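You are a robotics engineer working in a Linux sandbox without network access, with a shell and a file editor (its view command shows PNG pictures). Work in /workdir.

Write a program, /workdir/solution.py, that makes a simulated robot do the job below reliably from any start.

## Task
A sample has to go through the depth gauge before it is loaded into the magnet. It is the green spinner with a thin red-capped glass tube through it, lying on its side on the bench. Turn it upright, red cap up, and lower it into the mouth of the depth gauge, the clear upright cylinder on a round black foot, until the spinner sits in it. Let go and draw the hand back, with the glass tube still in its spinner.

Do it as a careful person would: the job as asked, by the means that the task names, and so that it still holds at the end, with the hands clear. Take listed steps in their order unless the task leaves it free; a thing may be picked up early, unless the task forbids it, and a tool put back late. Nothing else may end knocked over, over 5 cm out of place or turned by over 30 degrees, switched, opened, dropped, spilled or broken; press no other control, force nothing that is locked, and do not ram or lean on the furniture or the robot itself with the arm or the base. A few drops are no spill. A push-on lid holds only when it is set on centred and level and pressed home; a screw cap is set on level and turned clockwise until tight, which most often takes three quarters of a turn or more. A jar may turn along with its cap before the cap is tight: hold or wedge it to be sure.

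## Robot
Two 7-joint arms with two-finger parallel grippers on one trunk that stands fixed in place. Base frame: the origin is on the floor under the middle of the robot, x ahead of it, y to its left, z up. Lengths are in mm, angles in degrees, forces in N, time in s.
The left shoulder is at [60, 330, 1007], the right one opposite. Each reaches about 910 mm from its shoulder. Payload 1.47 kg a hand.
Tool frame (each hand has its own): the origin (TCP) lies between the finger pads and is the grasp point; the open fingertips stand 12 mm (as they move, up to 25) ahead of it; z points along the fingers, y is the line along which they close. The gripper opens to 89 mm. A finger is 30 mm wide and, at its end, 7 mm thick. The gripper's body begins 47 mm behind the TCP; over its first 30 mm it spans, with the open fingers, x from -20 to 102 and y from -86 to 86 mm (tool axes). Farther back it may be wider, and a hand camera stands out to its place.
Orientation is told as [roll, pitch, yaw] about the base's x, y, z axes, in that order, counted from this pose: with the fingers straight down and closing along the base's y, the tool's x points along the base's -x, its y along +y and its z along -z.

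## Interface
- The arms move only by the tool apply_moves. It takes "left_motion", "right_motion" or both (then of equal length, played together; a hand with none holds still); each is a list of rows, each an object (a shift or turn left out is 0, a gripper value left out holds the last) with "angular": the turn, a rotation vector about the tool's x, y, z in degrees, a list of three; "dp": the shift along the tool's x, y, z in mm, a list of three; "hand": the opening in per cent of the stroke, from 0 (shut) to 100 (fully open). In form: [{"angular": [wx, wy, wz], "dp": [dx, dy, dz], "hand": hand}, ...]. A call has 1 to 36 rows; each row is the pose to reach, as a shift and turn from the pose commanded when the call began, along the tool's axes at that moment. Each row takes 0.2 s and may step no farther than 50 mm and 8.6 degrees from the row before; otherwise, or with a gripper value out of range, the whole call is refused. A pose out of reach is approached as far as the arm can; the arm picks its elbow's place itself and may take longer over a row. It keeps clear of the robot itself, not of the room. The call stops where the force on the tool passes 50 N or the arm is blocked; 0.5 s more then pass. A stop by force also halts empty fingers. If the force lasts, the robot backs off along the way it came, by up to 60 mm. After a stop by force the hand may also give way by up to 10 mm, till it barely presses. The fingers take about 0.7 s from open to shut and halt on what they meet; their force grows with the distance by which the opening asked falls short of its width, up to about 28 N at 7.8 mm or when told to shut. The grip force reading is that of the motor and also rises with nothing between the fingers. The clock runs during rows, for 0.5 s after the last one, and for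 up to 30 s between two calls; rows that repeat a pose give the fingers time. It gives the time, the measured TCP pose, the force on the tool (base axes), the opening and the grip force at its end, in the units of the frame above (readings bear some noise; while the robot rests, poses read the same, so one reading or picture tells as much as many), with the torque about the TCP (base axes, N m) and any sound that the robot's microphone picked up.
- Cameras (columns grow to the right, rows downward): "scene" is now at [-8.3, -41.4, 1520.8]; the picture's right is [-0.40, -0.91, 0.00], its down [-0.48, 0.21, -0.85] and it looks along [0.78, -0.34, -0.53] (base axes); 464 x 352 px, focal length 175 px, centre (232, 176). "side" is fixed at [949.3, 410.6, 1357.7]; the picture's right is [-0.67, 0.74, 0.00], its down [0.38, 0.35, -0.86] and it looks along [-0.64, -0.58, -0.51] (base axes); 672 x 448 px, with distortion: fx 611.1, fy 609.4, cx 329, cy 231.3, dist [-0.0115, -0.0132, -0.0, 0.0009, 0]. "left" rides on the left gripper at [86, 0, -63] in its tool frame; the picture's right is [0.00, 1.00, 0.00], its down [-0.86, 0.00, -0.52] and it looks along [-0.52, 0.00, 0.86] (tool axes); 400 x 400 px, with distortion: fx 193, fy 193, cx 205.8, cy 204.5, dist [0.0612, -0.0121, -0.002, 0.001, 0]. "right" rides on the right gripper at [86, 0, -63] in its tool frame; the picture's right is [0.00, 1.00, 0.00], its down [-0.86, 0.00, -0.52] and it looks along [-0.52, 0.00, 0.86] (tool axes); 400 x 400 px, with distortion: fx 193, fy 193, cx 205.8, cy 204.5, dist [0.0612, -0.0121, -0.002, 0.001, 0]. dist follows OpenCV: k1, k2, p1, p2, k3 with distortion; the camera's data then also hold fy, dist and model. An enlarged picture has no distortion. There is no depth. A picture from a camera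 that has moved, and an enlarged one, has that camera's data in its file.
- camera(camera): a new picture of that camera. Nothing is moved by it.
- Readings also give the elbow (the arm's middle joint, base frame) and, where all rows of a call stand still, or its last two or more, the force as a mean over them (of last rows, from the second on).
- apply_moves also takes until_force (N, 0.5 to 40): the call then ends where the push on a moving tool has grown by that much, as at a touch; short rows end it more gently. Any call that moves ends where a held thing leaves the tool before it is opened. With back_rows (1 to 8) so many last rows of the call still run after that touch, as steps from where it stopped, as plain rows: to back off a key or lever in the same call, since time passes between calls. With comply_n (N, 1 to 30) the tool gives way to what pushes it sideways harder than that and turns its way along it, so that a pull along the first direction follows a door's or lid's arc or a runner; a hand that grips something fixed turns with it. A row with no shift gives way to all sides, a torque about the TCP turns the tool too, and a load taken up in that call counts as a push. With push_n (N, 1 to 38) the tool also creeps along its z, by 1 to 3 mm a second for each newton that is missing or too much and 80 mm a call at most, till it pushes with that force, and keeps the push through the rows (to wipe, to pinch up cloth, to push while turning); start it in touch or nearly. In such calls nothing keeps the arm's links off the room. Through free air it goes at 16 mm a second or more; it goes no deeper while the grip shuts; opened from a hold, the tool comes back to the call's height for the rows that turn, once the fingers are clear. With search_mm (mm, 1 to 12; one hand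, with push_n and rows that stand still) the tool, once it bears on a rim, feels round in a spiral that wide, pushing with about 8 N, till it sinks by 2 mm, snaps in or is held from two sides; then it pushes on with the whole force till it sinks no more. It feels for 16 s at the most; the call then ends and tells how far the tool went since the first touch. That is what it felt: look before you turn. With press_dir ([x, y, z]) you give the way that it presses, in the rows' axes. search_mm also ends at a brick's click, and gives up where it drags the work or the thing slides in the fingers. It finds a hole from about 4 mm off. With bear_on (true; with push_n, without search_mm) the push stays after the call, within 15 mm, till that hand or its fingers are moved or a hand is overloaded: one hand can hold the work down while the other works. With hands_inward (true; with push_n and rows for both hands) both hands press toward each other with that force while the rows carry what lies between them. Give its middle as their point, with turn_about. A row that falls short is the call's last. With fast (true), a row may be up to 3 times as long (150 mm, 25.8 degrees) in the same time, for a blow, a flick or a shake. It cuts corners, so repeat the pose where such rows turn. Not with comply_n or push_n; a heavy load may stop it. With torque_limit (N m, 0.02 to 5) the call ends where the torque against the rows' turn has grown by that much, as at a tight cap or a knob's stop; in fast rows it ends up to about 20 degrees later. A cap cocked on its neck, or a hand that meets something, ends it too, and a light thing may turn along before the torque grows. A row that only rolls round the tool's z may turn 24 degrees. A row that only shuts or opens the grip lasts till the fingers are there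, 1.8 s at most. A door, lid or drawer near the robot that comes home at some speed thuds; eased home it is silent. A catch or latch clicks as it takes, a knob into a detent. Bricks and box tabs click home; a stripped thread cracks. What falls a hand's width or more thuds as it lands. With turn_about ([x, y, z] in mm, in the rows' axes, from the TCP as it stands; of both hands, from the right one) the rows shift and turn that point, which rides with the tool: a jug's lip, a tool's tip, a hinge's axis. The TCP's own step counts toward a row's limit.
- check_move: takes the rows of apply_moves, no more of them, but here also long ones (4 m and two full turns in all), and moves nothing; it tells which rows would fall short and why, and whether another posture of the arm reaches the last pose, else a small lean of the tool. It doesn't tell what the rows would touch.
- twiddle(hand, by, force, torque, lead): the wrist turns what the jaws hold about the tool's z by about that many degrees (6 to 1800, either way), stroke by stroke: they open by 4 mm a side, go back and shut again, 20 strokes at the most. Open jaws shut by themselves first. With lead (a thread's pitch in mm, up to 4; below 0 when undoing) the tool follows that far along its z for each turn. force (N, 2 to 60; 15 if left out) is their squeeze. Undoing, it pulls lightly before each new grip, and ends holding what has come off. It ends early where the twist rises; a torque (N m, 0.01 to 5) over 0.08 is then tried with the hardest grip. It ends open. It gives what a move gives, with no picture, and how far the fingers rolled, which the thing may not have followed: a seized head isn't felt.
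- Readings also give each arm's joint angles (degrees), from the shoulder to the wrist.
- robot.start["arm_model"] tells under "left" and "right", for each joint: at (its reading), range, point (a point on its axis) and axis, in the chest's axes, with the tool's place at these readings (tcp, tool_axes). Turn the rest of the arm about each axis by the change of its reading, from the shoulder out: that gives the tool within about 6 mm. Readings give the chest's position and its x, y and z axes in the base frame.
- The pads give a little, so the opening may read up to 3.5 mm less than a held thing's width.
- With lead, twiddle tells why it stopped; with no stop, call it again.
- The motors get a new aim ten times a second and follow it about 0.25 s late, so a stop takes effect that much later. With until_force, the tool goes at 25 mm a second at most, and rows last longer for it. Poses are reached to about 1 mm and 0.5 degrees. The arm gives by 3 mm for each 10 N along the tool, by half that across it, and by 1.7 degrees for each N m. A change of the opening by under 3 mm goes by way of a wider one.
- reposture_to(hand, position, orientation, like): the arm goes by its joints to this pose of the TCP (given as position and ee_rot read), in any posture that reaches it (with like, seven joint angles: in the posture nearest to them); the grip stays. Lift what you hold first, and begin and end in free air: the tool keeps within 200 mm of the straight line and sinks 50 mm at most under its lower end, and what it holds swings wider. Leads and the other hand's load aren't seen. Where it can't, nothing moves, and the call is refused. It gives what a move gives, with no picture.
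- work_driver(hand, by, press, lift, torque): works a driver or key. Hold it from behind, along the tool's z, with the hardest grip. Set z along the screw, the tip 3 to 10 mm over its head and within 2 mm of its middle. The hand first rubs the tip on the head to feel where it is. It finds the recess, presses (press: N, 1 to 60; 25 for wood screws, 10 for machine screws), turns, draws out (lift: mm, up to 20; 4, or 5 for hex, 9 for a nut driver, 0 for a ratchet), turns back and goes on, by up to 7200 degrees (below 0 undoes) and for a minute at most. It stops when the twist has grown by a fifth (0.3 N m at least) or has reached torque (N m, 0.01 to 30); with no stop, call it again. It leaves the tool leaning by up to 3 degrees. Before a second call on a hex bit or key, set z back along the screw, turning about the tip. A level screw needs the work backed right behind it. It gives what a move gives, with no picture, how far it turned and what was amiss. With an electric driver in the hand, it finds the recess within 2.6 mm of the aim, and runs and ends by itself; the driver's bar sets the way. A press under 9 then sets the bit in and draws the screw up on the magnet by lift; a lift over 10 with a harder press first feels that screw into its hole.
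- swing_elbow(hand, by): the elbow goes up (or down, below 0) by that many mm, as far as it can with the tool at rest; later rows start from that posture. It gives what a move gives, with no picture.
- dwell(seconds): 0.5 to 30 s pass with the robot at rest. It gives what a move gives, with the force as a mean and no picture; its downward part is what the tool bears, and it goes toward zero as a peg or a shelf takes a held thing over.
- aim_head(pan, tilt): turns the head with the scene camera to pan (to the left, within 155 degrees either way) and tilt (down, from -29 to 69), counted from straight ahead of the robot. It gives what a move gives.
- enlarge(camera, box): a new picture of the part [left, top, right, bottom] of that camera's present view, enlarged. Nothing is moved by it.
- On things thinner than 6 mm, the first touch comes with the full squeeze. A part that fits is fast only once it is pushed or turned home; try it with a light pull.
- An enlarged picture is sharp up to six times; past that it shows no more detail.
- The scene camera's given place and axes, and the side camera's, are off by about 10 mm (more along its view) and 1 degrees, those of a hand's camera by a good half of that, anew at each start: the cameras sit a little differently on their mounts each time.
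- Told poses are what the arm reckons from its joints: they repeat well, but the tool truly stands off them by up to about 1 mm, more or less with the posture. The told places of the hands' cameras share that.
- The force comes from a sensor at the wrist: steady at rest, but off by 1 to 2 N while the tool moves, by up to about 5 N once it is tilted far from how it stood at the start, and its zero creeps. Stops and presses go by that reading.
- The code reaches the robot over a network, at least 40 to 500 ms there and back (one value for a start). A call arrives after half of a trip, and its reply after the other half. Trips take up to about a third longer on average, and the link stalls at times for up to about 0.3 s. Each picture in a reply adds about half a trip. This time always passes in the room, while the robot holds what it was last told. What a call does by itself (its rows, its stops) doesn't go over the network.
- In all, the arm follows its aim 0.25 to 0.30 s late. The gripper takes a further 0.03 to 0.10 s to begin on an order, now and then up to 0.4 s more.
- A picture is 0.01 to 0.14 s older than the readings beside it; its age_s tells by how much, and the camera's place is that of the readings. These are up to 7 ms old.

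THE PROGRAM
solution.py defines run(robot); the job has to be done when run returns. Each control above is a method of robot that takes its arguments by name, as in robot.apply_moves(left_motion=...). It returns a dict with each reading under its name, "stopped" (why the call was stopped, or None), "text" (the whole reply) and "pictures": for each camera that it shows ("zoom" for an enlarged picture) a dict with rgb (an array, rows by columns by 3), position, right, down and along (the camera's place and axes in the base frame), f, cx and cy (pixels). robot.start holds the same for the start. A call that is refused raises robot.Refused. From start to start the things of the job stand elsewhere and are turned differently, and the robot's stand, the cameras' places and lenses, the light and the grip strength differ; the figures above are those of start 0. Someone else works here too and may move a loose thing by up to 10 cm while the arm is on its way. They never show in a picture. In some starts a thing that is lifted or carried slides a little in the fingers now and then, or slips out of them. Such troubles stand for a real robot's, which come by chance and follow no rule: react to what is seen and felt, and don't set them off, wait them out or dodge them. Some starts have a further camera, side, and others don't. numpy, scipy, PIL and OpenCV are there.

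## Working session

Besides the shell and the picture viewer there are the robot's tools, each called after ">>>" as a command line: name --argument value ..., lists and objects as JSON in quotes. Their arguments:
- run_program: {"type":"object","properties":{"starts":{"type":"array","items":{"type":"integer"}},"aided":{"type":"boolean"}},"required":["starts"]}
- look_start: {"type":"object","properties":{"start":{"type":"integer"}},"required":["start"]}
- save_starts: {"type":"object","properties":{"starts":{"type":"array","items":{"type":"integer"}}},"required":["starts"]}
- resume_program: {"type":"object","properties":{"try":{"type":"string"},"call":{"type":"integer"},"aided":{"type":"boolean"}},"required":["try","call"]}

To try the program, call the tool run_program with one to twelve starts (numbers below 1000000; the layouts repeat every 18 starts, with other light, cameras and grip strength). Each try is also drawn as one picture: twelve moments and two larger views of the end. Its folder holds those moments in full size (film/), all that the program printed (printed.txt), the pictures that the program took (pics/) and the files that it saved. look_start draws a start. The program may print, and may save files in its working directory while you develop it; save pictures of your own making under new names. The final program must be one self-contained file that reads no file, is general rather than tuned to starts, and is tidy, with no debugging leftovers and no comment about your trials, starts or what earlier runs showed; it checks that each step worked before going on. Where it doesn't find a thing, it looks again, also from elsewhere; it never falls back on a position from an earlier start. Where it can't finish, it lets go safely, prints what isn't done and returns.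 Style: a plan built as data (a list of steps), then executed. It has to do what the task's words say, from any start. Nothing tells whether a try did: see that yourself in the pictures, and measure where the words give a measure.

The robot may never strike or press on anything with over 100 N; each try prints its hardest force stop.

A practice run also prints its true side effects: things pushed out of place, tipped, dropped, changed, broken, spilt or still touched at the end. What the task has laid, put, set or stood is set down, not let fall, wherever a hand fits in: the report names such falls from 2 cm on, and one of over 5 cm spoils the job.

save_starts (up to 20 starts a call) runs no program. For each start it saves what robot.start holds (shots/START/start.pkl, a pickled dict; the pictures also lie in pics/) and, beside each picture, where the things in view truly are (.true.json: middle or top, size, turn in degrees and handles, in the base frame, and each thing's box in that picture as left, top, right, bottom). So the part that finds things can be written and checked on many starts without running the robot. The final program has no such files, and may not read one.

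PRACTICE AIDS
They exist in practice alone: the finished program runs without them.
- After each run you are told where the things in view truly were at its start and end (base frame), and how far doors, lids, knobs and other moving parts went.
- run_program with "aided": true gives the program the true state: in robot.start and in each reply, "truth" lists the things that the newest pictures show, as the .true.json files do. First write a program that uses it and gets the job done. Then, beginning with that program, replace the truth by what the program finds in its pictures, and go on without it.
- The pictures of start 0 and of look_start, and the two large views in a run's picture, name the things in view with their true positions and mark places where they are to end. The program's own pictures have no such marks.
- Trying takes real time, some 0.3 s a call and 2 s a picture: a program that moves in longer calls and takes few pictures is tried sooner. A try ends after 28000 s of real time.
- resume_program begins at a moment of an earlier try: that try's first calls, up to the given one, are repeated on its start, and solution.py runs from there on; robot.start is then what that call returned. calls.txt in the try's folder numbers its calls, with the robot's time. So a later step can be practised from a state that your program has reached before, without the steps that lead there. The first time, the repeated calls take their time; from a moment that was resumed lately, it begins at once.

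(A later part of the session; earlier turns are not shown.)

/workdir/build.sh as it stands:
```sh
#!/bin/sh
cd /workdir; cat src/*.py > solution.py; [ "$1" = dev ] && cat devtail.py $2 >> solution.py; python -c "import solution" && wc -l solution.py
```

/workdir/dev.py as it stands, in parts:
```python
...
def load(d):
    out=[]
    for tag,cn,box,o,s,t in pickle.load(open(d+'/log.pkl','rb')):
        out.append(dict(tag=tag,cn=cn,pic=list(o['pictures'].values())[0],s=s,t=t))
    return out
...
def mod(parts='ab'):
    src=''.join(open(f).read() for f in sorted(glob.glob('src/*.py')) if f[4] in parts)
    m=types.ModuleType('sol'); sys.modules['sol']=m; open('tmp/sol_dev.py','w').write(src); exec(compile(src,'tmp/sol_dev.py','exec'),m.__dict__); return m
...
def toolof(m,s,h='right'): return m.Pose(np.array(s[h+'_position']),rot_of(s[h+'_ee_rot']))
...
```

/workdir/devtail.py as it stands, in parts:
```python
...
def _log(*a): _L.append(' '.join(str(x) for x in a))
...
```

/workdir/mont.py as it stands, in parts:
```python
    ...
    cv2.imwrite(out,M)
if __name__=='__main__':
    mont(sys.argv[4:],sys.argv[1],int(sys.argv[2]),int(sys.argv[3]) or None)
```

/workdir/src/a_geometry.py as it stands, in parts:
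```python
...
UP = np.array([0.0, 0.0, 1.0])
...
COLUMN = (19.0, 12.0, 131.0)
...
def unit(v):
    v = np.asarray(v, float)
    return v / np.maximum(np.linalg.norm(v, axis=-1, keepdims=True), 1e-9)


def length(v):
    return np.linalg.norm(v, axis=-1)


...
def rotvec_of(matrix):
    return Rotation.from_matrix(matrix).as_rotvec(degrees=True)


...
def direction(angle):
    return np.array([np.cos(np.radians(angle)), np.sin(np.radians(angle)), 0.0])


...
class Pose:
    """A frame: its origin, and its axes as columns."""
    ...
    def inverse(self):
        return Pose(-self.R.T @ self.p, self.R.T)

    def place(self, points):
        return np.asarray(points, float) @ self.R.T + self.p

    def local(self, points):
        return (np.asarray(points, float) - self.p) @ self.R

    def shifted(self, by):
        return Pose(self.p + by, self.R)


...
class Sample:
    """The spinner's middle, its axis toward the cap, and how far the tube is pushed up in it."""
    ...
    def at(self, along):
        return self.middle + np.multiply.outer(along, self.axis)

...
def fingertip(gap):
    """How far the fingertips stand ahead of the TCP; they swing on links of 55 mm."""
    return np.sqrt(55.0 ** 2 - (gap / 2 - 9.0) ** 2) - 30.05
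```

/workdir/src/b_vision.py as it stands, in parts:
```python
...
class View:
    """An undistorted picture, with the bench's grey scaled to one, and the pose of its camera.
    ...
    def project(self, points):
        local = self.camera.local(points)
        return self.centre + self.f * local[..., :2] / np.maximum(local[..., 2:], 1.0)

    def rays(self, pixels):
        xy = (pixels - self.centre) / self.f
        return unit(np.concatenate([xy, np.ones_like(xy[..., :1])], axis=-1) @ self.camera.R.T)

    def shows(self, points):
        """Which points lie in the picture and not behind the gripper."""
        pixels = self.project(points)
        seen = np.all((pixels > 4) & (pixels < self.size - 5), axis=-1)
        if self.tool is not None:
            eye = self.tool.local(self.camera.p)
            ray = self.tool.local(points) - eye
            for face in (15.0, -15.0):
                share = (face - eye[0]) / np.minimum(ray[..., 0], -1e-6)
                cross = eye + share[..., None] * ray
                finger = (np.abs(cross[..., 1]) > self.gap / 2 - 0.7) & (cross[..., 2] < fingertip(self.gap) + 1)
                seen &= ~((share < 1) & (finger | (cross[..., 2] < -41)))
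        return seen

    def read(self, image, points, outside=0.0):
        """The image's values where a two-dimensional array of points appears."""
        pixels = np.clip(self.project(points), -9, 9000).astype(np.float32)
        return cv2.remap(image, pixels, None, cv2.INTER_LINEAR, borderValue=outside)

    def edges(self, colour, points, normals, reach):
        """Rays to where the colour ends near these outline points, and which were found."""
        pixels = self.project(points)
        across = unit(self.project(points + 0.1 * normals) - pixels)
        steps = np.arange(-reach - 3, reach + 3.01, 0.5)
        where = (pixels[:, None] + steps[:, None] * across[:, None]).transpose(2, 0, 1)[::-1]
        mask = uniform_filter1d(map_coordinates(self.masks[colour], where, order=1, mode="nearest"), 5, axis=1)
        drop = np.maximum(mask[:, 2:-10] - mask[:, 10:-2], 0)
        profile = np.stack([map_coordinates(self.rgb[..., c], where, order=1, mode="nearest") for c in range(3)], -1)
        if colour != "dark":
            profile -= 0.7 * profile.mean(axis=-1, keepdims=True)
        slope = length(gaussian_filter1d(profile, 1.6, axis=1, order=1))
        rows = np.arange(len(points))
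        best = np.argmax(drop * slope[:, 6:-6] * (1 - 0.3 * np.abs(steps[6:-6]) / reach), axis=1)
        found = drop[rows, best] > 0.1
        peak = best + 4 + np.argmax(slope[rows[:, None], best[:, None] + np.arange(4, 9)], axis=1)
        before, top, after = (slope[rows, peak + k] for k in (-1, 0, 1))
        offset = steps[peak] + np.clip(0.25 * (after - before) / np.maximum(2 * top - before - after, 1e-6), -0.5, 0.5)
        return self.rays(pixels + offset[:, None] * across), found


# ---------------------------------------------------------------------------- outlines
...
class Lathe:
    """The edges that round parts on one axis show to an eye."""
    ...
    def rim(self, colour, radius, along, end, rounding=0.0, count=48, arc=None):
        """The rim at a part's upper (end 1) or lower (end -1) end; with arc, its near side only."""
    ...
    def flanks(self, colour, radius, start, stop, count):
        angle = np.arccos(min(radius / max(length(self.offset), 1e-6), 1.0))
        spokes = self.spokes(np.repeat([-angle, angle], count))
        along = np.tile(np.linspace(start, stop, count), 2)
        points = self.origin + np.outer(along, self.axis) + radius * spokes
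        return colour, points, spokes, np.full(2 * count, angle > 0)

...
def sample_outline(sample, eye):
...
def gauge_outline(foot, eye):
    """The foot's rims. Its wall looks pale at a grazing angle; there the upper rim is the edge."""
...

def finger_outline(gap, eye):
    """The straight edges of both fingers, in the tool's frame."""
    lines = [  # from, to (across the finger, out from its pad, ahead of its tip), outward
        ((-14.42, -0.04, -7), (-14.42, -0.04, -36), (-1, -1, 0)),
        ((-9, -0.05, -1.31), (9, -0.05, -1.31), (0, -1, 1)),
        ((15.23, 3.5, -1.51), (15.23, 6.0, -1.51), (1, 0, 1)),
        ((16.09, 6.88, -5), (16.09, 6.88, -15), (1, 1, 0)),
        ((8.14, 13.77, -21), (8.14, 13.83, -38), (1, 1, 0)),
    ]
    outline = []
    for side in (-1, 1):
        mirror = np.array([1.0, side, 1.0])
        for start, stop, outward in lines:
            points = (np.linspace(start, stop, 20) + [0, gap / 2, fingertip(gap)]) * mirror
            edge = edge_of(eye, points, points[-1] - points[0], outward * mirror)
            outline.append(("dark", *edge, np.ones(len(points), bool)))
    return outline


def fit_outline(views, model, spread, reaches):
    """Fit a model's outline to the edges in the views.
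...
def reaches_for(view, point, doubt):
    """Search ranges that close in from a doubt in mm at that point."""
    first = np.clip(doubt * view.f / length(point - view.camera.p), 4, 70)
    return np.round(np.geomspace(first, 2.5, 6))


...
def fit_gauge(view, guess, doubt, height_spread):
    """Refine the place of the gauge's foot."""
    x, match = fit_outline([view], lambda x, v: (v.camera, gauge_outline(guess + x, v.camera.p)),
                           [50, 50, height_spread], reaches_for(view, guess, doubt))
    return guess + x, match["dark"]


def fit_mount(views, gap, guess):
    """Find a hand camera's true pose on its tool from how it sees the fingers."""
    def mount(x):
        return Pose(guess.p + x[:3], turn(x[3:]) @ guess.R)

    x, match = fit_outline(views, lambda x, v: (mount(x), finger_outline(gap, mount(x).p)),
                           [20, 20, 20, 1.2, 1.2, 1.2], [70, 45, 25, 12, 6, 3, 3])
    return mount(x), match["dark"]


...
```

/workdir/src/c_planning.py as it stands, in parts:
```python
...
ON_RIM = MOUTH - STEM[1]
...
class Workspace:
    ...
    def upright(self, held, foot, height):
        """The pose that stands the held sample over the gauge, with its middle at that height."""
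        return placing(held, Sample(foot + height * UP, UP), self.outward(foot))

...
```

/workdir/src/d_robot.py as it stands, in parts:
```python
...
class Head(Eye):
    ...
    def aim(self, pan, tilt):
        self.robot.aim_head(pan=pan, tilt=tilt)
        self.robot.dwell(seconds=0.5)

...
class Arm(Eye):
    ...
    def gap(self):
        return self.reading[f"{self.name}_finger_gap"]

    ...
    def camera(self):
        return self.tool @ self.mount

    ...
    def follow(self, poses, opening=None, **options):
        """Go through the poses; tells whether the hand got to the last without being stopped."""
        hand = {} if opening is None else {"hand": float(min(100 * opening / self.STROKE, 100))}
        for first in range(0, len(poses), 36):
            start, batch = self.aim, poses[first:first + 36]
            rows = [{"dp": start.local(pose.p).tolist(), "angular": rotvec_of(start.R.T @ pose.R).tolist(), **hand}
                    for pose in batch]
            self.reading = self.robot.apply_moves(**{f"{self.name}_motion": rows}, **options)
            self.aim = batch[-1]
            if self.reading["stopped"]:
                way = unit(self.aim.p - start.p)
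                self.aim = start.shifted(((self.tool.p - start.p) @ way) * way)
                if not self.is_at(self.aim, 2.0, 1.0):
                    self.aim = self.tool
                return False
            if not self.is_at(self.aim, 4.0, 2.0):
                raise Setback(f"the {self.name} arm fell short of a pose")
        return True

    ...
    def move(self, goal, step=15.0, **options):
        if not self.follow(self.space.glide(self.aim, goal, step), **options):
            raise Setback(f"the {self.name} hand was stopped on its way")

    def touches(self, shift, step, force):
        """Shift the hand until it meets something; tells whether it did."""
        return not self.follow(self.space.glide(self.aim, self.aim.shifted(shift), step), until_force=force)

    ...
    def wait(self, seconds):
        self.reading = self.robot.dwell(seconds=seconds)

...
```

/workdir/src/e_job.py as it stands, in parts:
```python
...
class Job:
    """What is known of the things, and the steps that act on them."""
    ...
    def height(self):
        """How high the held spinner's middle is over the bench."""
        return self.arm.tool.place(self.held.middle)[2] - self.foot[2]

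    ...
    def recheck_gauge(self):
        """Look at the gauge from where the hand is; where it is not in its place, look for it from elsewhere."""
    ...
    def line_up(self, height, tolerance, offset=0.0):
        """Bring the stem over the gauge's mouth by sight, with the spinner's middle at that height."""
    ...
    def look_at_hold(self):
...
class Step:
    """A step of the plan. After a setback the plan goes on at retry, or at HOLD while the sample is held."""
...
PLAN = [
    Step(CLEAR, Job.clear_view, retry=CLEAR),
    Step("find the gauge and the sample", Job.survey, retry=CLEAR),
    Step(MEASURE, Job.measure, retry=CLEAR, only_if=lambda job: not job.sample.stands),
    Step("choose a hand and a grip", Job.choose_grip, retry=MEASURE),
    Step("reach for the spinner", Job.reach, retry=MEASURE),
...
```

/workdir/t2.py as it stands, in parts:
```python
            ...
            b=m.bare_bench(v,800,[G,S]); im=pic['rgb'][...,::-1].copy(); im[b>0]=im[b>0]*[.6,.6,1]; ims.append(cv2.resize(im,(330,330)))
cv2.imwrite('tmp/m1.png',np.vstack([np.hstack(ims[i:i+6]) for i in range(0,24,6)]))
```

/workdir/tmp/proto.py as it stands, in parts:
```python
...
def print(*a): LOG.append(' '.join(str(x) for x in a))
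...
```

```bash
cd /workdir && cat > view.py <<'EOF'
"""view.py run_dir cols scale n n n ... : pictures with the fitted outline"""
import sys,pickle,cv2,numpy as np
from dev import mod,toolof
m=mod('abcde')
def overlay(e,k=2,extra=True):
    pic=e['pic']; im=cv2.resize(pic['rgb'][...,::-1],None,fx=k,fy=k,interpolation=cv2.INTER_CUBIC)
    if 'kind' in e and extra:
        cam=m.Pose(*e['cam']); c=e['k']['camera']; v=m.View(pic,cam,*((toolof(m,e['s'],c),e['s'][c+'_finger_gap']) if c!='scene' else ()))
        if e['kind']=='G':
            L=m.Lathe(cam.p,e['out'],m.UP); ol=m.gauge_outline(e['out'],cam.p)
            for r in(19,9.5): a=L.rim('x',r,131,1); ol.append((*a[:3],np.ones(48,bool)))
        else: ol=m.sample_outline(m.Sample(*e['out']),cam.p)
        for c,P,N,seen in ol:
            for u in v.project(P[seen&v.shows(P)]): cv2.circle(im,tuple(np.round((u+.5)*k-.5).astype(int).tolist()),1 if k>1 else 0,(0,0,255),-1)
    cv2.putText(im,str(e['n']),(3,14),0,0.5,(0,255,255),1); return im
def sheet(ims,cols,out='tmp/m1.png'):
    H=max(i.shape[0] for i in ims);W=max(i.shape[1] for i in ims); M=np.zeros((H*((len(ims)+cols-1)//cols),W*cols,3),np.uint8)
    for k,i in enumerate(ims): r,c=divmod(k,cols); M[r*H:r*H+i.shape[0],c*W:c*W+i.shape[1]]=i
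    cv2.imwrite(out,M)
if __name__=='__main__':
    L=pickle.load(open(sys.argv[1]+'/log.pkl','rb')); ns=[int(a) for a in sys.argv[4:]] or range(len(L))
    sheet([overlay(L[n],float(sys.argv[3])) for n in ns],int(sys.argv[2]))
EOF
python view.py runs/006_start8 3 1.6 19 23 29; grep -E "G#|S#|STEP|stopped" runs/006_start13/mylog.txt | cut -c1-200 | sed 's/apply_moves//; s/  */ /g' | tail -22
```

```text
 S#13 [692.63 -36.89 812.35] -> [692.86 -37.09 811.88] [ 0.11 -0.99 0.09] -0.5 {'green': 1.0, 'red': 1.0, 'dark': 0.98} err [-0.14 -1.09 0.88]
 49.5 right 7 {'until_force': 3} [1.65 0. 7.83] -> [698.0, -80.1, 827.0] J [13, 50, 8, 68, 6, 60, 98] F [-0.2, -0.5, 0.9] gap 34.3 ["stopped in row 7 (right hand): the force on the t
STEP grip the spinner
STEP lift the sample
STEP see how the sample sits in the fingers
 S#14 [692.66 -37.09 841.58] -> [692.45 -36.55 841.05] [ 0.12 -0.99 0.08] -0.5 {'green': 1.0, 'red': 1.0, 'dark': 0.88} err [ 0.45 -0.55 0.05] held [-39.14 0.08 26.65] 16.7
STEP turn the sample upright over the gauge
STEP lead the tube into the gauge's mouth
 S#15 [ 733.97 -18.3 1052.33] -> [ 734.12 -18.21 1052.13] [ 0. -0. 1.] -0.5 {'green': 1.0, 'red': 1.0, 'dark': 0.85} err [0.12 0.79 1.13] held [-39.28 0.06 26.87] 16.8
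 G#16 [734.62 -19.22 800.09] -> [735.69 -18.2 800.42] 0.87 err [0.69 1.8 0.42]
STEP lower the spinner into its seat
 S#17 [735.77 -19. 973.7 ] -> [735.77 -19.01 973.73] [-0. -0. 1.] -0.5 {'green': 1.0, 'red': 1.0, 'dark': 0.83} err [-0.23 -0.01 0.73] held [-39.26 0.06 26.86] 16.8
 G#18 [735.69 -18.2 800.09] -> [735.14 -19.47 799.85] 0.85 err [ 0.14 0.53 -0.15]
 S#19 [736.13 -19.81 973.61] -> [736.12 -19.81 973.59] [0. 0. 1.] -0.5 {'green': 0.96, 'red': 1.0, 'dark': 0.83} err [ 0.12 -0.81 0.59] held [-39.27 0.06 26.86] 16.8
 G#20 [735.14 -19.47 800.09] -> [735.84 -20.38 799.87] 0.82 err [ 0.84 -0.38 -0.13]
 82.7 right 32 {'until_force': 3} [-60.46 -0.08 18.14] -> [722.8, -25.8, 964.0] J [-11, 36, 41, 97, -165, 21, 144] F [0.0, 0.0, 0.1] gap 24.5 ["stopped in row 31 (right hand): the fo
 S#21 [736.1 -19.77 918.71] -> [736.1 -19.78 918.84] [-0.01 0. 1. ] -0.5 {'green': 0.91, 'red': 1.0, 'dark': 0.81} err [0.1 0.22 0.84] held [-39.16 0.07 26.82] 16.8
STEP let go
STEP check that the spinner sits in the gauge with its tube
 G#22 [735.84 -20.38 800.09] -> [735.67 -19.85 799.76] 0.87 err [ 0.67 0.15 -0.24]
 S#23 [735.67 -19.85 918.09] -> [735.43 -20.03 919.12] [-0.01 -0.01 1. ] -0.5 {'green': 0.53, 'red': 1.0, 'dark': 0.79} err [-0.57 -0.03 1.12]
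STEP draw the hand back
```

View /workdir/tmp/m1.png

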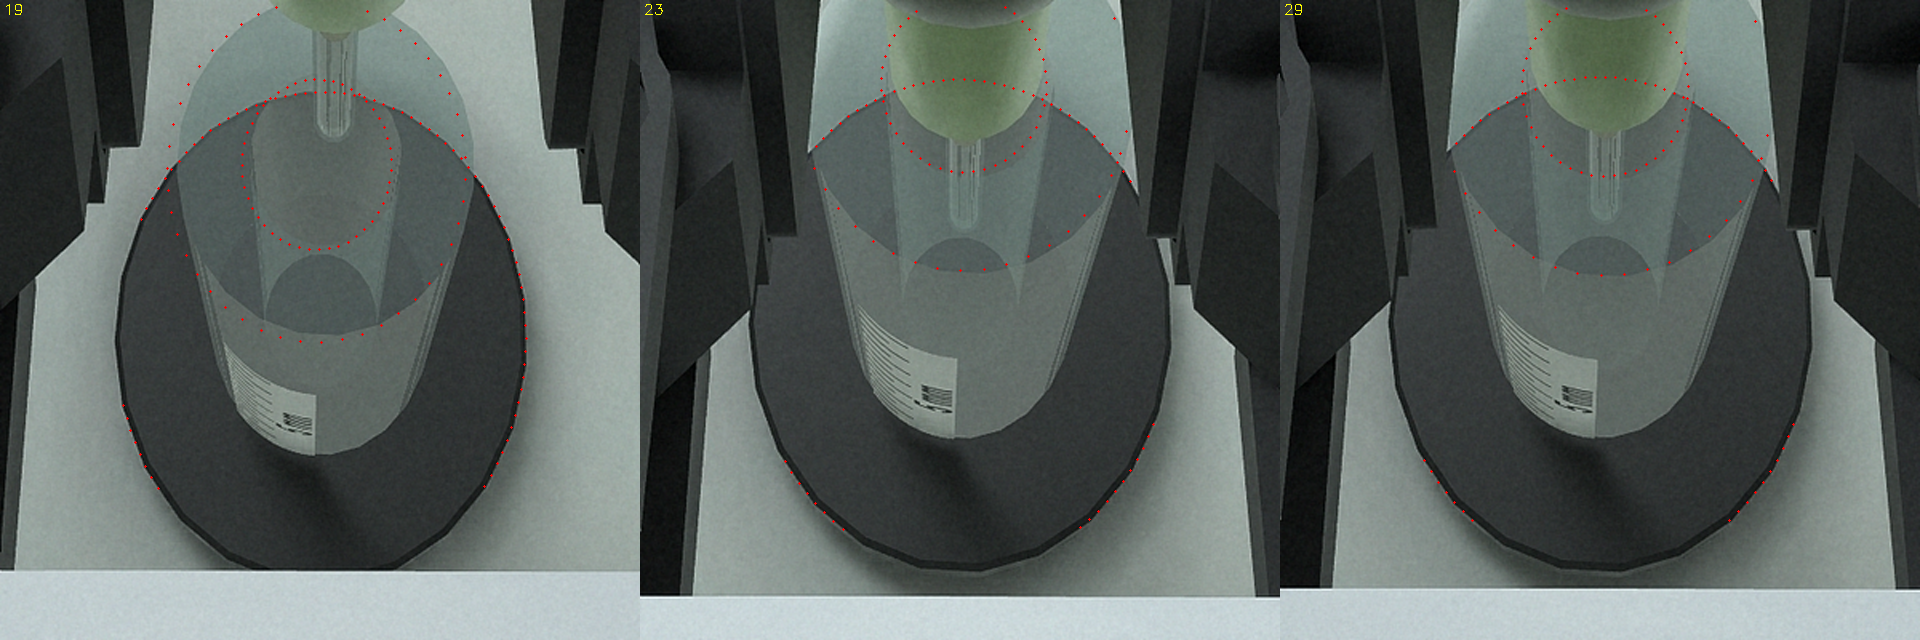

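```bash
cd /workdir && cat > tmp/probe.py <<'EOF'

def _seat(self):
    arm=self.arm; rng=np.random.default_rng(1); rec=[]
    self.line_up(ON_RIM+4,0.25)
    offs=[r*direction(a) for r in (0.7,1.1,1.5) for a in np.arange(0,360,45)+r*50]
    for off in offs:
        goal,tool=arm.space.upright(self.held,self.foot+off,ON_RIM+2.5),arm.tool
        arm.move(arm.aim.shifted(goal.p-tool.p)); a=arm.tool; arm.wait(0.5)
        _log('SETTLE',arm.tool.p-a.p,rotvec_of(arm.tool.R@a.R.T))
        self.look_at_hold(); n=len(_PICS)-1; self.recheck_gauge()
        d=arm.tool.place(self.held.at(-37))-self.foot; p0=arm.tool.p
        hit=arm.touches(-7*UP,1.2,2.5)
        _log('PROBE',n,len(_PICS)-1,*d.round(2),*(arm.tool.p-p0).round(2),int(hit),round(self.height(),1))
        arm.move(arm.aim.shifted((ON_RIM+4-self.height())*UP))
    raise RuntimeError('end of probe')
_turn=Job.turn_upright
def _t(self):
    _turn(self); arm=self.arm
    for i in range(3):
        a=arm.tool; arm.wait(0.5); _log('SETTLE0',arm.tool.p-a.p,rotvec_of(arm.tool.R@a.R.T))
PLAN[:]=[Step(s.name,_seat,s.retry) if s.action is Job.seat else Step(s.name,_t,s.retry) if s.action is Job.turn_upright else s for s in PLAN]
_run2=run
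def run(robot):
    try: _run2(robot)
    except RuntimeError: pass
EOF
./build.sh dev tmp/probe.py
```

```text
1316 solution.py
```

>>> run_program --starts '[8,5,10,11,3]' --aided true

```text
start 8: the program ran to its end; ended at 240 s after 186 calls; force stops 0; side effects: sample is still touched; picture: runs/007_start8/film.png
truly, at the start (base frame, mm): loaded spinner middle [643.0, -35.0, 811.0], turned -11.0 degrees; depth gauge top [747.0, -10.0, 881.0], turned -90.0 degrees
truly, at the end (base frame, mm): loaded spinner middle [748.0, -8.0, 972.0], turned 39.0 degrees; depth gauge top [747.0, -10.0, 881.0], turned -90.0 degrees; tube cap middle [748.0, -8.0, 1043.0], turned 39.0 degrees; mounted red-capped tube middle [748.0, -8.0, 956.0], turned 39.0 degrees; depth gauge middle [747.0, -10.0, 865.0], turned -90.0 degrees; vial cap middle [835.0, -136.0, 861.0], turned -90.0 degrees; bare spinner middle [737.0, 155.0, 843.0], turned -30.0 degrees; sample vial middle [835.0, -136.0, 834.0], turned -90.0 degrees; vial cap middle [885.0, -136.0, 861.0], turned -90.0 degrees; vial cap middle [835.0, -182.0, 861.0], turned -90.0 degrees; sample vial middle [885.0, -136.0, 834.0], turned -90.0 degrees; sample vial middle [835.0, -182.0, 834.0], turned -90.0 degrees; bare spinner middle [737.0, 200.0, 843.0], turned -49.0 degrees; vial cap middle [885.0, -182.0, 861.0], turned -90.0 degrees; vial cap middle [835.0, -228.0, 861.0], turned -90.0 degrees; spinner block middle [737.0, 200.0, 828.0], turned -90.0 degrees

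start 5: the program ran to its end; ended at 189 s after 195 calls; force stops 0; side effects: sample is still touched; picture: runs/007_start5/film.png
truly, at the start (base frame, mm): loaded spinner middle [693.0, 65.0, 811.0], turned -11.0 degrees; depth gauge top [880.0, 48.0, 881.0], turned -90.0 degrees
truly, at the end (base frame, mm): loaded spinner middle [882.0, 50.0, 971.0], turned 38.0 degrees; depth gauge top [880.0, 48.0, 881.0], turned -90.0 degrees; tube cap middle [881.0, 49.0, 1042.0], turned 38.0 degrees; mounted red-capped tube middle [882.0, 50.0, 955.0], turned 38.0 degrees; depth gauge middle [880.0, 48.0, 865.0], turned -90.0 degrees; vial cap middle [885.0, -36.0, 861.0], turned -90.0 degrees; vial cap middle [935.0, -36.0, 861.0], turned -90.0 degrees; vial cap middle [885.0, -82.0, 861.0], turned -90.0 degrees; sample vial middle [885.0, -36.0, 834.0], turned -90.0 degrees; vial cap middle [935.0, -82.0, 861.0], turned -90.0 degrees; sample vial middle [935.0, -36.0, 834.0], turned -90.0 degrees; sample vial middle [885.0, -82.0, 834.0], turned -90.0 degrees; vial cap middle [885.0, -128.0, 861.0], turned -90.0 degrees; sample vial middle [935.0, -82.0, 834.0], turned -90.0 degrees; bare spinner middle [870.0, 213.0, 843.0], turned -30.0 degrees; vial cap middle [935.0, -128.0, 861.0], turned -90.0 degrees

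start 10: the program ran to its end; ended at 174 s after 186 calls; force stops 0; side effects: sample is still touched; picture: runs/007_start10/film.png
truly, at the start (base frame, mm): loaded spinner middle [587.0, 64.0, 811.0], turned -1.0 degrees; depth gauge top [632.0, 90.0, 881.0], turned -90.0 degrees; bare spinner middle [587.0, 255.0, 843.0], turned -30.0 degrees; bare spinner middle [587.0, 300.0, 843.0], turned -49.0 degrees; bare spinner middle [587.0, 345.0, 843.0], turned -71.0 degrees; tube cap middle [572.0, 516.0, 982.0], turned -90.0 degrees; spinner block middle [587.0, 300.0, 828.0], turned -90.0 degrees; tube cap middle [591.0, -7.0, 817.0], turned -1.0 degrees; bare spinner middle [587.0, 390.0, 843.0], turned -90.0 degrees
truly, at the end (base frame, mm): loaded spinner middle [633.0, 91.0, 970.0], turned 81.0 degrees; depth gauge top [632.0, 90.0, 881.0], turned -90.0 degrees; tube cap middle [633.0, 92.0, 1042.0], turned 81.0 degrees; mounted red-capped tube middle [634.0, 91.0, 954.0], turned 81.0 degrees; depth gauge middle [632.0, 90.0, 865.0], turned -90.0 degrees; bare spinner middle [587.0, 255.0, 843.0], turned -30.0 degrees; vial cap middle [785.0, -36.0, 861.0], turned -90.0 degrees; sample vial middle [785.0, -36.0, 834.0], turned -90.0 degrees; bare spinner middle [587.0, 300.0, 843.0], turned -49.0 degrees; vial cap middle [785.0, -82.0, 861.0], turned -90.0 degrees; vial cap middle [835.0, -36.0, 861.0], turned -90.0 degrees; spinner block middle [587.0, 300.0, 828.0], turned -90.0 degrees; sample vial middle [785.0, -82.0, 834.0], turned -90.0 degrees; sample vial middle [835.0, -36.0, 834.0], turned -90.0 degrees; vial cap middle [785.0, -128.0, 861.0], turned -90.0 degrees; vial cap middle [835.0, -82.0, 861.0], turned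 -90.0 degrees

start 11: the program ran to its end; ended at 312 s after 222 calls; force stops 0; side effects: sample is still touched; picture: runs/007_start11/film.png
truly, at the start (base frame, mm): loaded spinner middle [693.0, 15.0, 811.0], turned -11.0 degrees; depth gauge top [880.0, 86.0, 881.0], turned -90.0 degrees
truly, at the end (base frame, mm): loaded spinner middle [882.0, 87.0, 973.0], turned -3.0 degrees; depth gauge top [880.0, 86.0, 881.0], turned -90.0 degrees; tube cap middle [881.0, 87.0, 1044.0], turned -3.0 degrees; mounted red-capped tube middle [882.0, 87.0, 957.0], turned -3.0 degrees; depth gauge middle [880.0, 86.0, 865.0], turned -90.0 degrees; bare spinner middle [870.0, 251.0, 843.0], turned -30.0 degrees; vial cap middle [885.0, -86.0, 861.0], turned -90.0 degrees; vial cap middle [935.0, -86.0, 861.0], turned -90.0 degrees; sample vial middle [885.0, -86.0, 834.0], turned -90.0 degrees; bare spinner middle [870.0, 296.0, 843.0], turned -49.0 degrees; sample vial middle [935.0, -86.0, 834.0], turned -90.0 degrees; vial cap middle [885.0, -132.0, 861.0], turned -90.0 degrees; spinner block middle [870.0, 296.0, 828.0], turned -90.0 degrees; vial cap middle [935.0, -132.0, 861.0], turned -90.0 degrees; sample vial middle [885.0, -132.0, 834.0], turned -90.0 degrees; sample vial middle [935.0, -132.0, 834.0], turned -90.0 degrees

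start 3: the program ran to its end; ended at 195 s after 189 calls; force stops 0; side effects: sample is still touched; picture: runs/007_start3/film.png
truly, at the start (base frame, mm): loaded spinner middle [643.0, 65.0, 811.0], turned -11.0 degrees; depth gauge top [736.0, 90.0, 881.0], turned -90.0 degrees
truly, at the end (base frame, mm): loaded spinner middle [738.0, 91.0, 972.0], turned 48.0 degrees; depth gauge top [736.0, 90.0, 881.0], turned -90.0 degrees; tube cap middle [738.0, 91.0, 1043.0], turned 48.0 degrees; mounted red-capped tube middle [738.0, 91.0, 956.0], turned 48.0 degrees; depth gauge middle [736.0, 90.0, 865.0], turned -90.0 degrees; vial cap middle [835.0, -36.0, 861.0], turned -90.0 degrees; bare spinner middle [726.0, 255.0, 843.0], turned -30.0 degrees; sample vial middle [835.0, -36.0, 834.0], turned -90.0 degrees; vial cap middle [835.0, -82.0, 861.0], turned -90.0 degrees; vial cap middle [885.0, -36.0, 861.0], turned -90.0 degrees; sample vial middle [835.0, -82.0, 834.0], turned -90.0 degrees; sample vial middle [885.0, -36.0, 834.0], turned -90.0 degrees; bare spinner middle [726.0, 300.0, 843.0], turned -49.0 degrees; vial cap middle [885.0, -82.0, 861.0], turned -90.0 degrees; vial cap middle [835.0, -128.0, 861.0], turned -90.0 degrees; spinner block middle [726.0, 300.0, 828.0], turned -90.0 degrees
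```

```bash
cd /workdir && for d in runs/007_*; do echo $d; grep SETTLE0 $d/mylog.txt; grep "SETTLE " $d/mylog.txt | head -3; grep PRINT $d/mylog.txt; done; cat > t4.py <<'EOF'
import glob,numpy as np,cv2
ims=[]
for d in sorted(glob.glob('runs/007_*')):
    P=np.array([[float(x) for x in l.split()[1:]] for l in open(d+'/mylog.txt') if l.startswith('PROBE')])
    im=np.full((360,360,3),255,np.uint8)
    cv2.circle(im,(180,180),70,(200,200,200),1); cv2.drawMarker(im,(180,180),(0,0,0))
    for r in P: cv2.circle(im,(int(180-70*r[3]),int(180-70*r[2])),4,(0,0,255) if r[8] else (0,160,0),-1)
    cv2.putText(im,d[-7:],(3,14),0,.5,(0,0,0)); ims.append(im); print(d,P[P[:,8]>0,9].round(1))
cv2.imwrite('tmp/m1.png',np.hstack(ims))
EOF
python t4.py
```

```text
runs/007_start10
SETTLE0 [ 0.4 -0.3 -0.4] [-0.01 -0.13  0.01]
SETTLE0 [0. 0. 0.] [-0.06  0.08 -0.1 ]
SETTLE0 [0. 0. 0.] [0. 0. 0.]
SETTLE [ 0.2 -0.3  0.2] [-0.   0.   0.1]
SETTLE [0.2 0.  0.1] [0.02 0.02 0.1 ]
SETTLE [-0.1  0.1  0.2] [-0.02 -0.02  0.  ]
runs/007_start11
SETTLE0 [ 0.6  0.  -1.7] [-0.    0.21 -0.09]
SETTLE0 [ 0.   0.  -0.1] [0. 0. 0.]
SETTLE0 [0. 0. 0.] [0. 0. 0.]
SETTLE [0. 0. 0.] [ 0.03 -0.01  0.09]
SETTLE [0. 0. 0.] [0.03 0.1  0.  ]
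SETTLE [ 0.  -0.1  0. ] [0. 0. 0.]
runs/007_start3
SETTLE0 [ 0.   0.  -0.1] [0. 0. 0.]
SETTLE0 [0.1 0.  0. ] [0. 0. 0.]
SETTLE0 [0. 0. 0.] [0. 0. 0.]
SETTLE [ 0.  -0.1 -0.3] [0. 0. 0.]
SETTLE [0.1 0.  0.2] [-0.02 -0.01  0.  ]
SETTLE [-1.  0.  0.] [-0.08  0.07  0.1 ]
runs/007_start5
SETTLE0 [-0.3  0.4 -0.8] [-0.07  0.08 -0.09]
SETTLE0 [0. 0. 0.] [0. 0. 0.]
SETTLE0 [0. 0. 0.] [0. 0. 0.]
SETTLE [ 0.   0.5 -0.2] [0. 0. 0.]
SETTLE [-0.1 -0.1 -0.7] [-0.07  0.08  0.01]
SETTLE [ 0.1 -0.2 -0.2] [ 0.03  0.01 -0.01]
runs/007_start8
SETTLE0 [-0.1  1.3 -0.3] [-0.03 -0.01  0.  ]
SETTLE0 [0. 0. 0.] [0. 0. 0.]
SETTLE0 [0. 0. 0.] [0. 0. 0.]
SETTLE [ 0.6 -0.2  0.1] [-0.   0.  -0.1]
SETTLE [ 0.  -0.1  0.3] [-0.03 -0.01 -0.1 ]
SETTLE [ 0.   0.  -0.1] [0. 0. 0.]
runs/007_start10 [169.5 168.8 169.3 169.5 169.3 169.4 169.4 169.5 169.4 169.3 169.3]
runs/007_start11 [166.9 166.9 166.9 166.7 167.  167.  166.9 167.  167.1 166.8 166.8]
runs/007_start3 [168.2 168.  168.1 168.  167.9 167.9 168.1 168. ]
runs/007_start5 [168.9 169.  169.  168.9 168.8 169.2 169.  169.3 168.9 168.9 169.  169.
 169.2 169.2 169. ]
runs/007_start8 [167.9 168.1 168.1 168.1 168.1 168.1 168.2 167.9 168.  168.1 167.9 167.9]
```

View /workdir/tmp/m1.png

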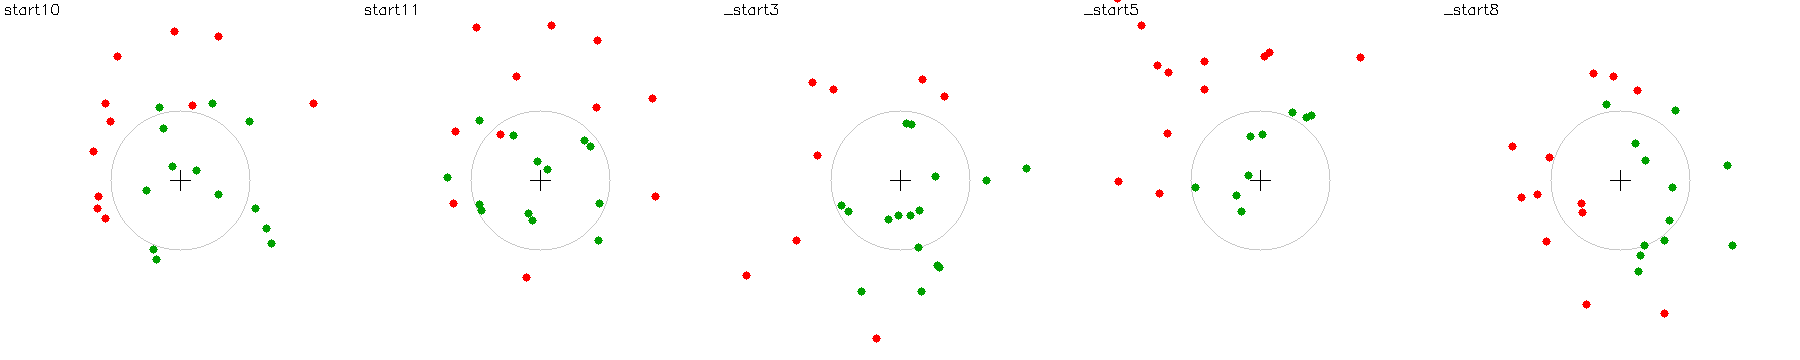

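```bash
cd /workdir && cat > t5.py <<'EOF'
from view import *
import glob
ims=[];A=[];B=[]
for d in sorted(glob.glob('runs/007_*')):
    L=pickle.load(open(d+'/log.pkl','rb'))
    P=np.array([[float(x) for x in l.split()[1:]] for l in open(d+'/mylog.txt') if l.startswith('PROBE')])
    e=L[int(P[0,1])]; ims.append(overlay(e,1,False))
    c=e['k']['camera']; T=toolof(m,e['s'],c); v=m.View(e['pic'],T.inverse()@m.Pose(*e['cam']))
    g=v.rgb[330:,60:110].mean(axis=(1,2)); r=330+np.argmax(np.abs(np.diff(g)))+.5
    ray=v.rays(np.array([85,r])); n=np.array([ray[2],-ray[0]]); n/=np.linalg.norm(n); A.append(n);B.append(n@v.camera.p[[0,2]])
    print(d,r,v.camera.p,[ (x,round(v.camera.p[2]+(x-v.camera.p[0])*ray[2]/ray[0],1)) for x in(37,20,-15)], 'foot near rim in tool',T.local(e['out']-36*m.unit(T.R[:,2]*m.FLAT)))
sheet(ims,5)
EOF
python t5.py
```

```text
runs/007_start10 379.5 [ 81.52  -4.48 -51.37] [(37, np.float64(-38.1)), (20, np.float64(-33.0)), (-15, np.float64(-22.6))] foot near rim in tool [-214.44   -0.85   38.98]
runs/007_start11 334.5 [ 88.82  -1.11 -71.36] [(37, np.float64(-48.2)), (20, np.float64(-40.6)), (-15, np.float64(-25.0))] foot near rim in tool [-204.51    0.74   54.16]
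runs/007_start3 335.5 [ 82.65   1.51 -63.66] [(37, np.float64(-46.6)), (20, np.float64(-40.2)), (-15, np.float64(-27.2))] foot near rim in tool [-206.2     0.94   38.32]
runs/007_start5 387.5 [ 90.84   0.91 -66.75] [(37, np.float64(-46.9)), (20, np.float64(-40.7)), (-15, np.float64(-27.8))] foot near rim in tool [-204.79    0.04   47.82]
runs/007_start8 376.5 [ 96.88  -0.06 -72.93] [(37, np.float64(-51.3)), (20, np.float64(-45.2)), (-15, np.float64(-32.6))] foot near rim in tool [-206.54   -2.1    40.07]
```

View /workdir/tmp/m1.png

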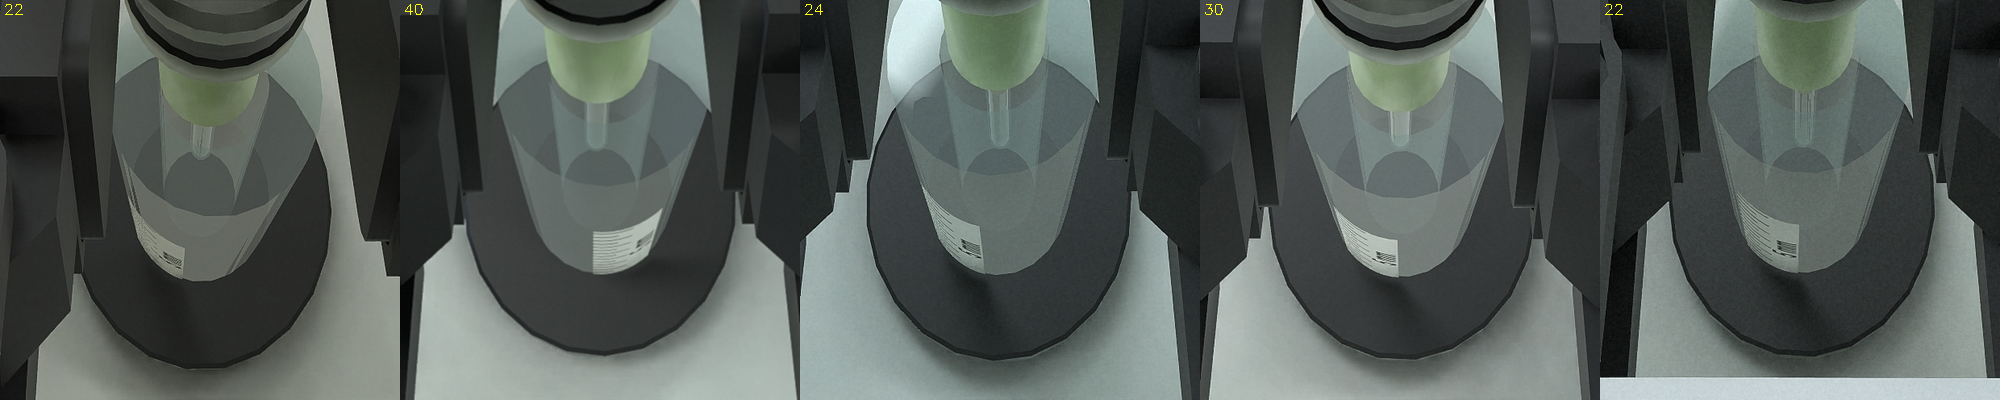

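```bash
cd /workdir && python - <<'EOF'
p='/workdir/src/b_vision.py'; s=open(p).read()
old=s[s.index('            for face in (15.0, -15.0):'):s.index('        return seen\n')]
s=s.replace(old,'''            fingers = (self.gap / 2 - 0.7, fingertip(self.gap) + 1)
            for face, (beside, behind) in ((15.0, fingers), (-15.0, fingers), (25.0, (-1.0, -46.3))):
                share = (face - eye[0]) / np.minimum(ray[..., 0], -1e-6)
                cross = eye + share[..., None] * ray
                seen &= ~((share < 1) & (np.abs(cross[..., 1]) > beside) & (cross[..., 2] < behind))
''')
old=s[s.index('        mask = uniform_filter1d('):s.index('        peak = best + 4')]
s=s.replace(old,'''        profile = np.stack([map_coordinates(self.rgb[..., c], where, order=1, mode="nearest") for c in range(3)], -1)
        if colour in ("red", "green"):
            profile -= 0.7 * profile.mean(axis=-1, keepdims=True)
        slope = length(gaussian_filter1d(profile, 1.6, axis=1, order=1))
        if colour == "clear":
            drop = 30 * length(gaussian_filter1d(profile, 3.0, axis=1, order=1))[:, 6:-6]
        else:
            mask = uniform_filter1d(map_coordinates(self.masks[colour], where, order=1, mode="nearest"), 5, axis=1)
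            drop = np.maximum(mask[:, 2:-10] - mask[:, 10:-2], 0)
        rows = np.arange(len(points))
        best = np.argmax(drop * slope[:, 6:-6] * (1 - 0.3 * np.abs(steps[6:-6]) / reach), axis=1)
        found = drop[rows, best] > 0.1
''')
s=s.replace('''def finger_outline(''','''def column_outline(foot, mouth, eye):
    """The clear column's flanks and the near side of its top."""
    column = Lathe(eye, foot, unit(mouth - foot))
    return [column.rim("clear", COLUMN[0], length(mouth - foot), 1, count=160, arc=75),
            column.flanks("clear", COLUMN[0], 70, COLUMN[2] - 5, 20)]


def finger_outline(''')
s=s.replace('''def fit_mount(''','''def fit_mouth(view, foot):
    """Where the gauge's mouth appears; a slight error in the camera's tilt sets it off from over the foot."""
    guess = foot + COLUMN[2] * UP
    x, match = fit_outline([view], lambda x, v: (v.camera, column_outline(foot, guess + x, v.camera.p)),
                           [1.0, 1.0, 0.01], reaches_for(view, guess, 1.5))
    return guess + x, match["clear"]


def fit_mount(''')
open(p,'w').write(s)
EOF
cat > t6.py <<'EOF'
from view import *
import glob
ims=[];ov=[]
for d in sorted(glob.glob('runs/007_*')):
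    L=pickle.load(open(d+'/log.pkl','rb'))
    P=np.array([[float(x) for x in l.split()[1:]] for l in open(d+'/mylog.txt') if l.startswith('PROBE')])
    im=np.full((400,400,3),255,np.uint8); cv2.circle(im,(200,200),70,(200,200,200),1); cv2.drawMarker(im,(200,200),(0,0,0)); X=[];Q=[];O=[]
    for r in P:
        e=L[int(r[1])]; c=e['k']['camera']; T=toolof(m,e['s'],c); v=m.View(e['pic'],m.Pose(*e['cam']),T,e['s'][c+'_finger_gap'])
        foot,q=m.fit_gauge(v,e['guess'],6,1.0); mo,q2=m.fit_mouth(v,foot)
        def model(x,v):
            col=m.Lathe(v.camera.p,foot,m.unit([x[0],x[1],131])); return v.camera,[col.rim('clear',19+x[2],131,1,count=160,arc=75),col.flanks('clear',19+x[3],70,126,20)]
        X.append(m.fit_outline([v],model,[1,1,1,1],[6,5,4,3,3])[0]); Q.append((q,q2,foot[2]))
        dd=m.Sample(*L[int(r[0])]['out']).at(-37)-mo; O.append(dd[:2])
        cv2.circle(im,(int(200-70*dd[1]),int(200-70*dd[0])),4,(0,0,255) if r[8] else (0,160,0),-1)
    O=np.array(O); g=np.arange(-1,1,.05); best=[(np.sum(np.log1p(np.exp(-(np.hypot(*(O-[a,b]).T)-1.2)*(2*P[:,8]-1)/.12))),a,b) for a in g for b in g]
    print(d[-7:],np.mean(X,0),np.std(X,0),np.mean(Q,0),'centre',np.array(min(best)))
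    ims.append(im)
    o=cv2.resize(np.clip(v.rgb[...,::-1]*300,0,255).astype(np.uint8),None,fx=2,fy=2)
    for c,Pp,N,seen in m.column_outline(foot,mo,v.camera.p):
        for u in v.project(Pp[seen&v.shows(Pp)]): cv2.circle(o,tuple(np.round((u+.5)*2-.5).astype(int).tolist()),1,(0,0,255),-1)
    ov.append(cv2.resize(o[60:600,130:670],(400,400)))
sheet(ims+ov,5)
EOF
python t6.py
```

```text
start10 [ 0.25 -0.25  0.09  0.07] [0.03 0.04 0.03 0.02] [  0.81   0.95 799.3 ] centre [ 6.73 -0.3  -0.05]
start11 [0.13 0.   0.04 0.02] [0.05 0.03 0.05 0.03] [  0.77   0.91 799.21] centre [ 7.08 -0.2   0.  ]
_start3 [ 0.02 -0.2  -0.01 -0.03] [0.05 0.04 0.06 0.04] [  0.75   0.91 800.69] centre [ 9.07 -0.4  -0.05]
_start5 [ 0.13 -0.18  0.11  0.07] [0.04 0.02 0.03 0.02] [  0.76   0.93 799.67] centre [0.86 0.15 0.1 ]
_start8 [ 0.25 -0.58  0.04  0.03] [0.08 0.04 0.09 0.02] [  0.76   0.91 800.16] centre [ 5.86 -0.35 -0.15]
```

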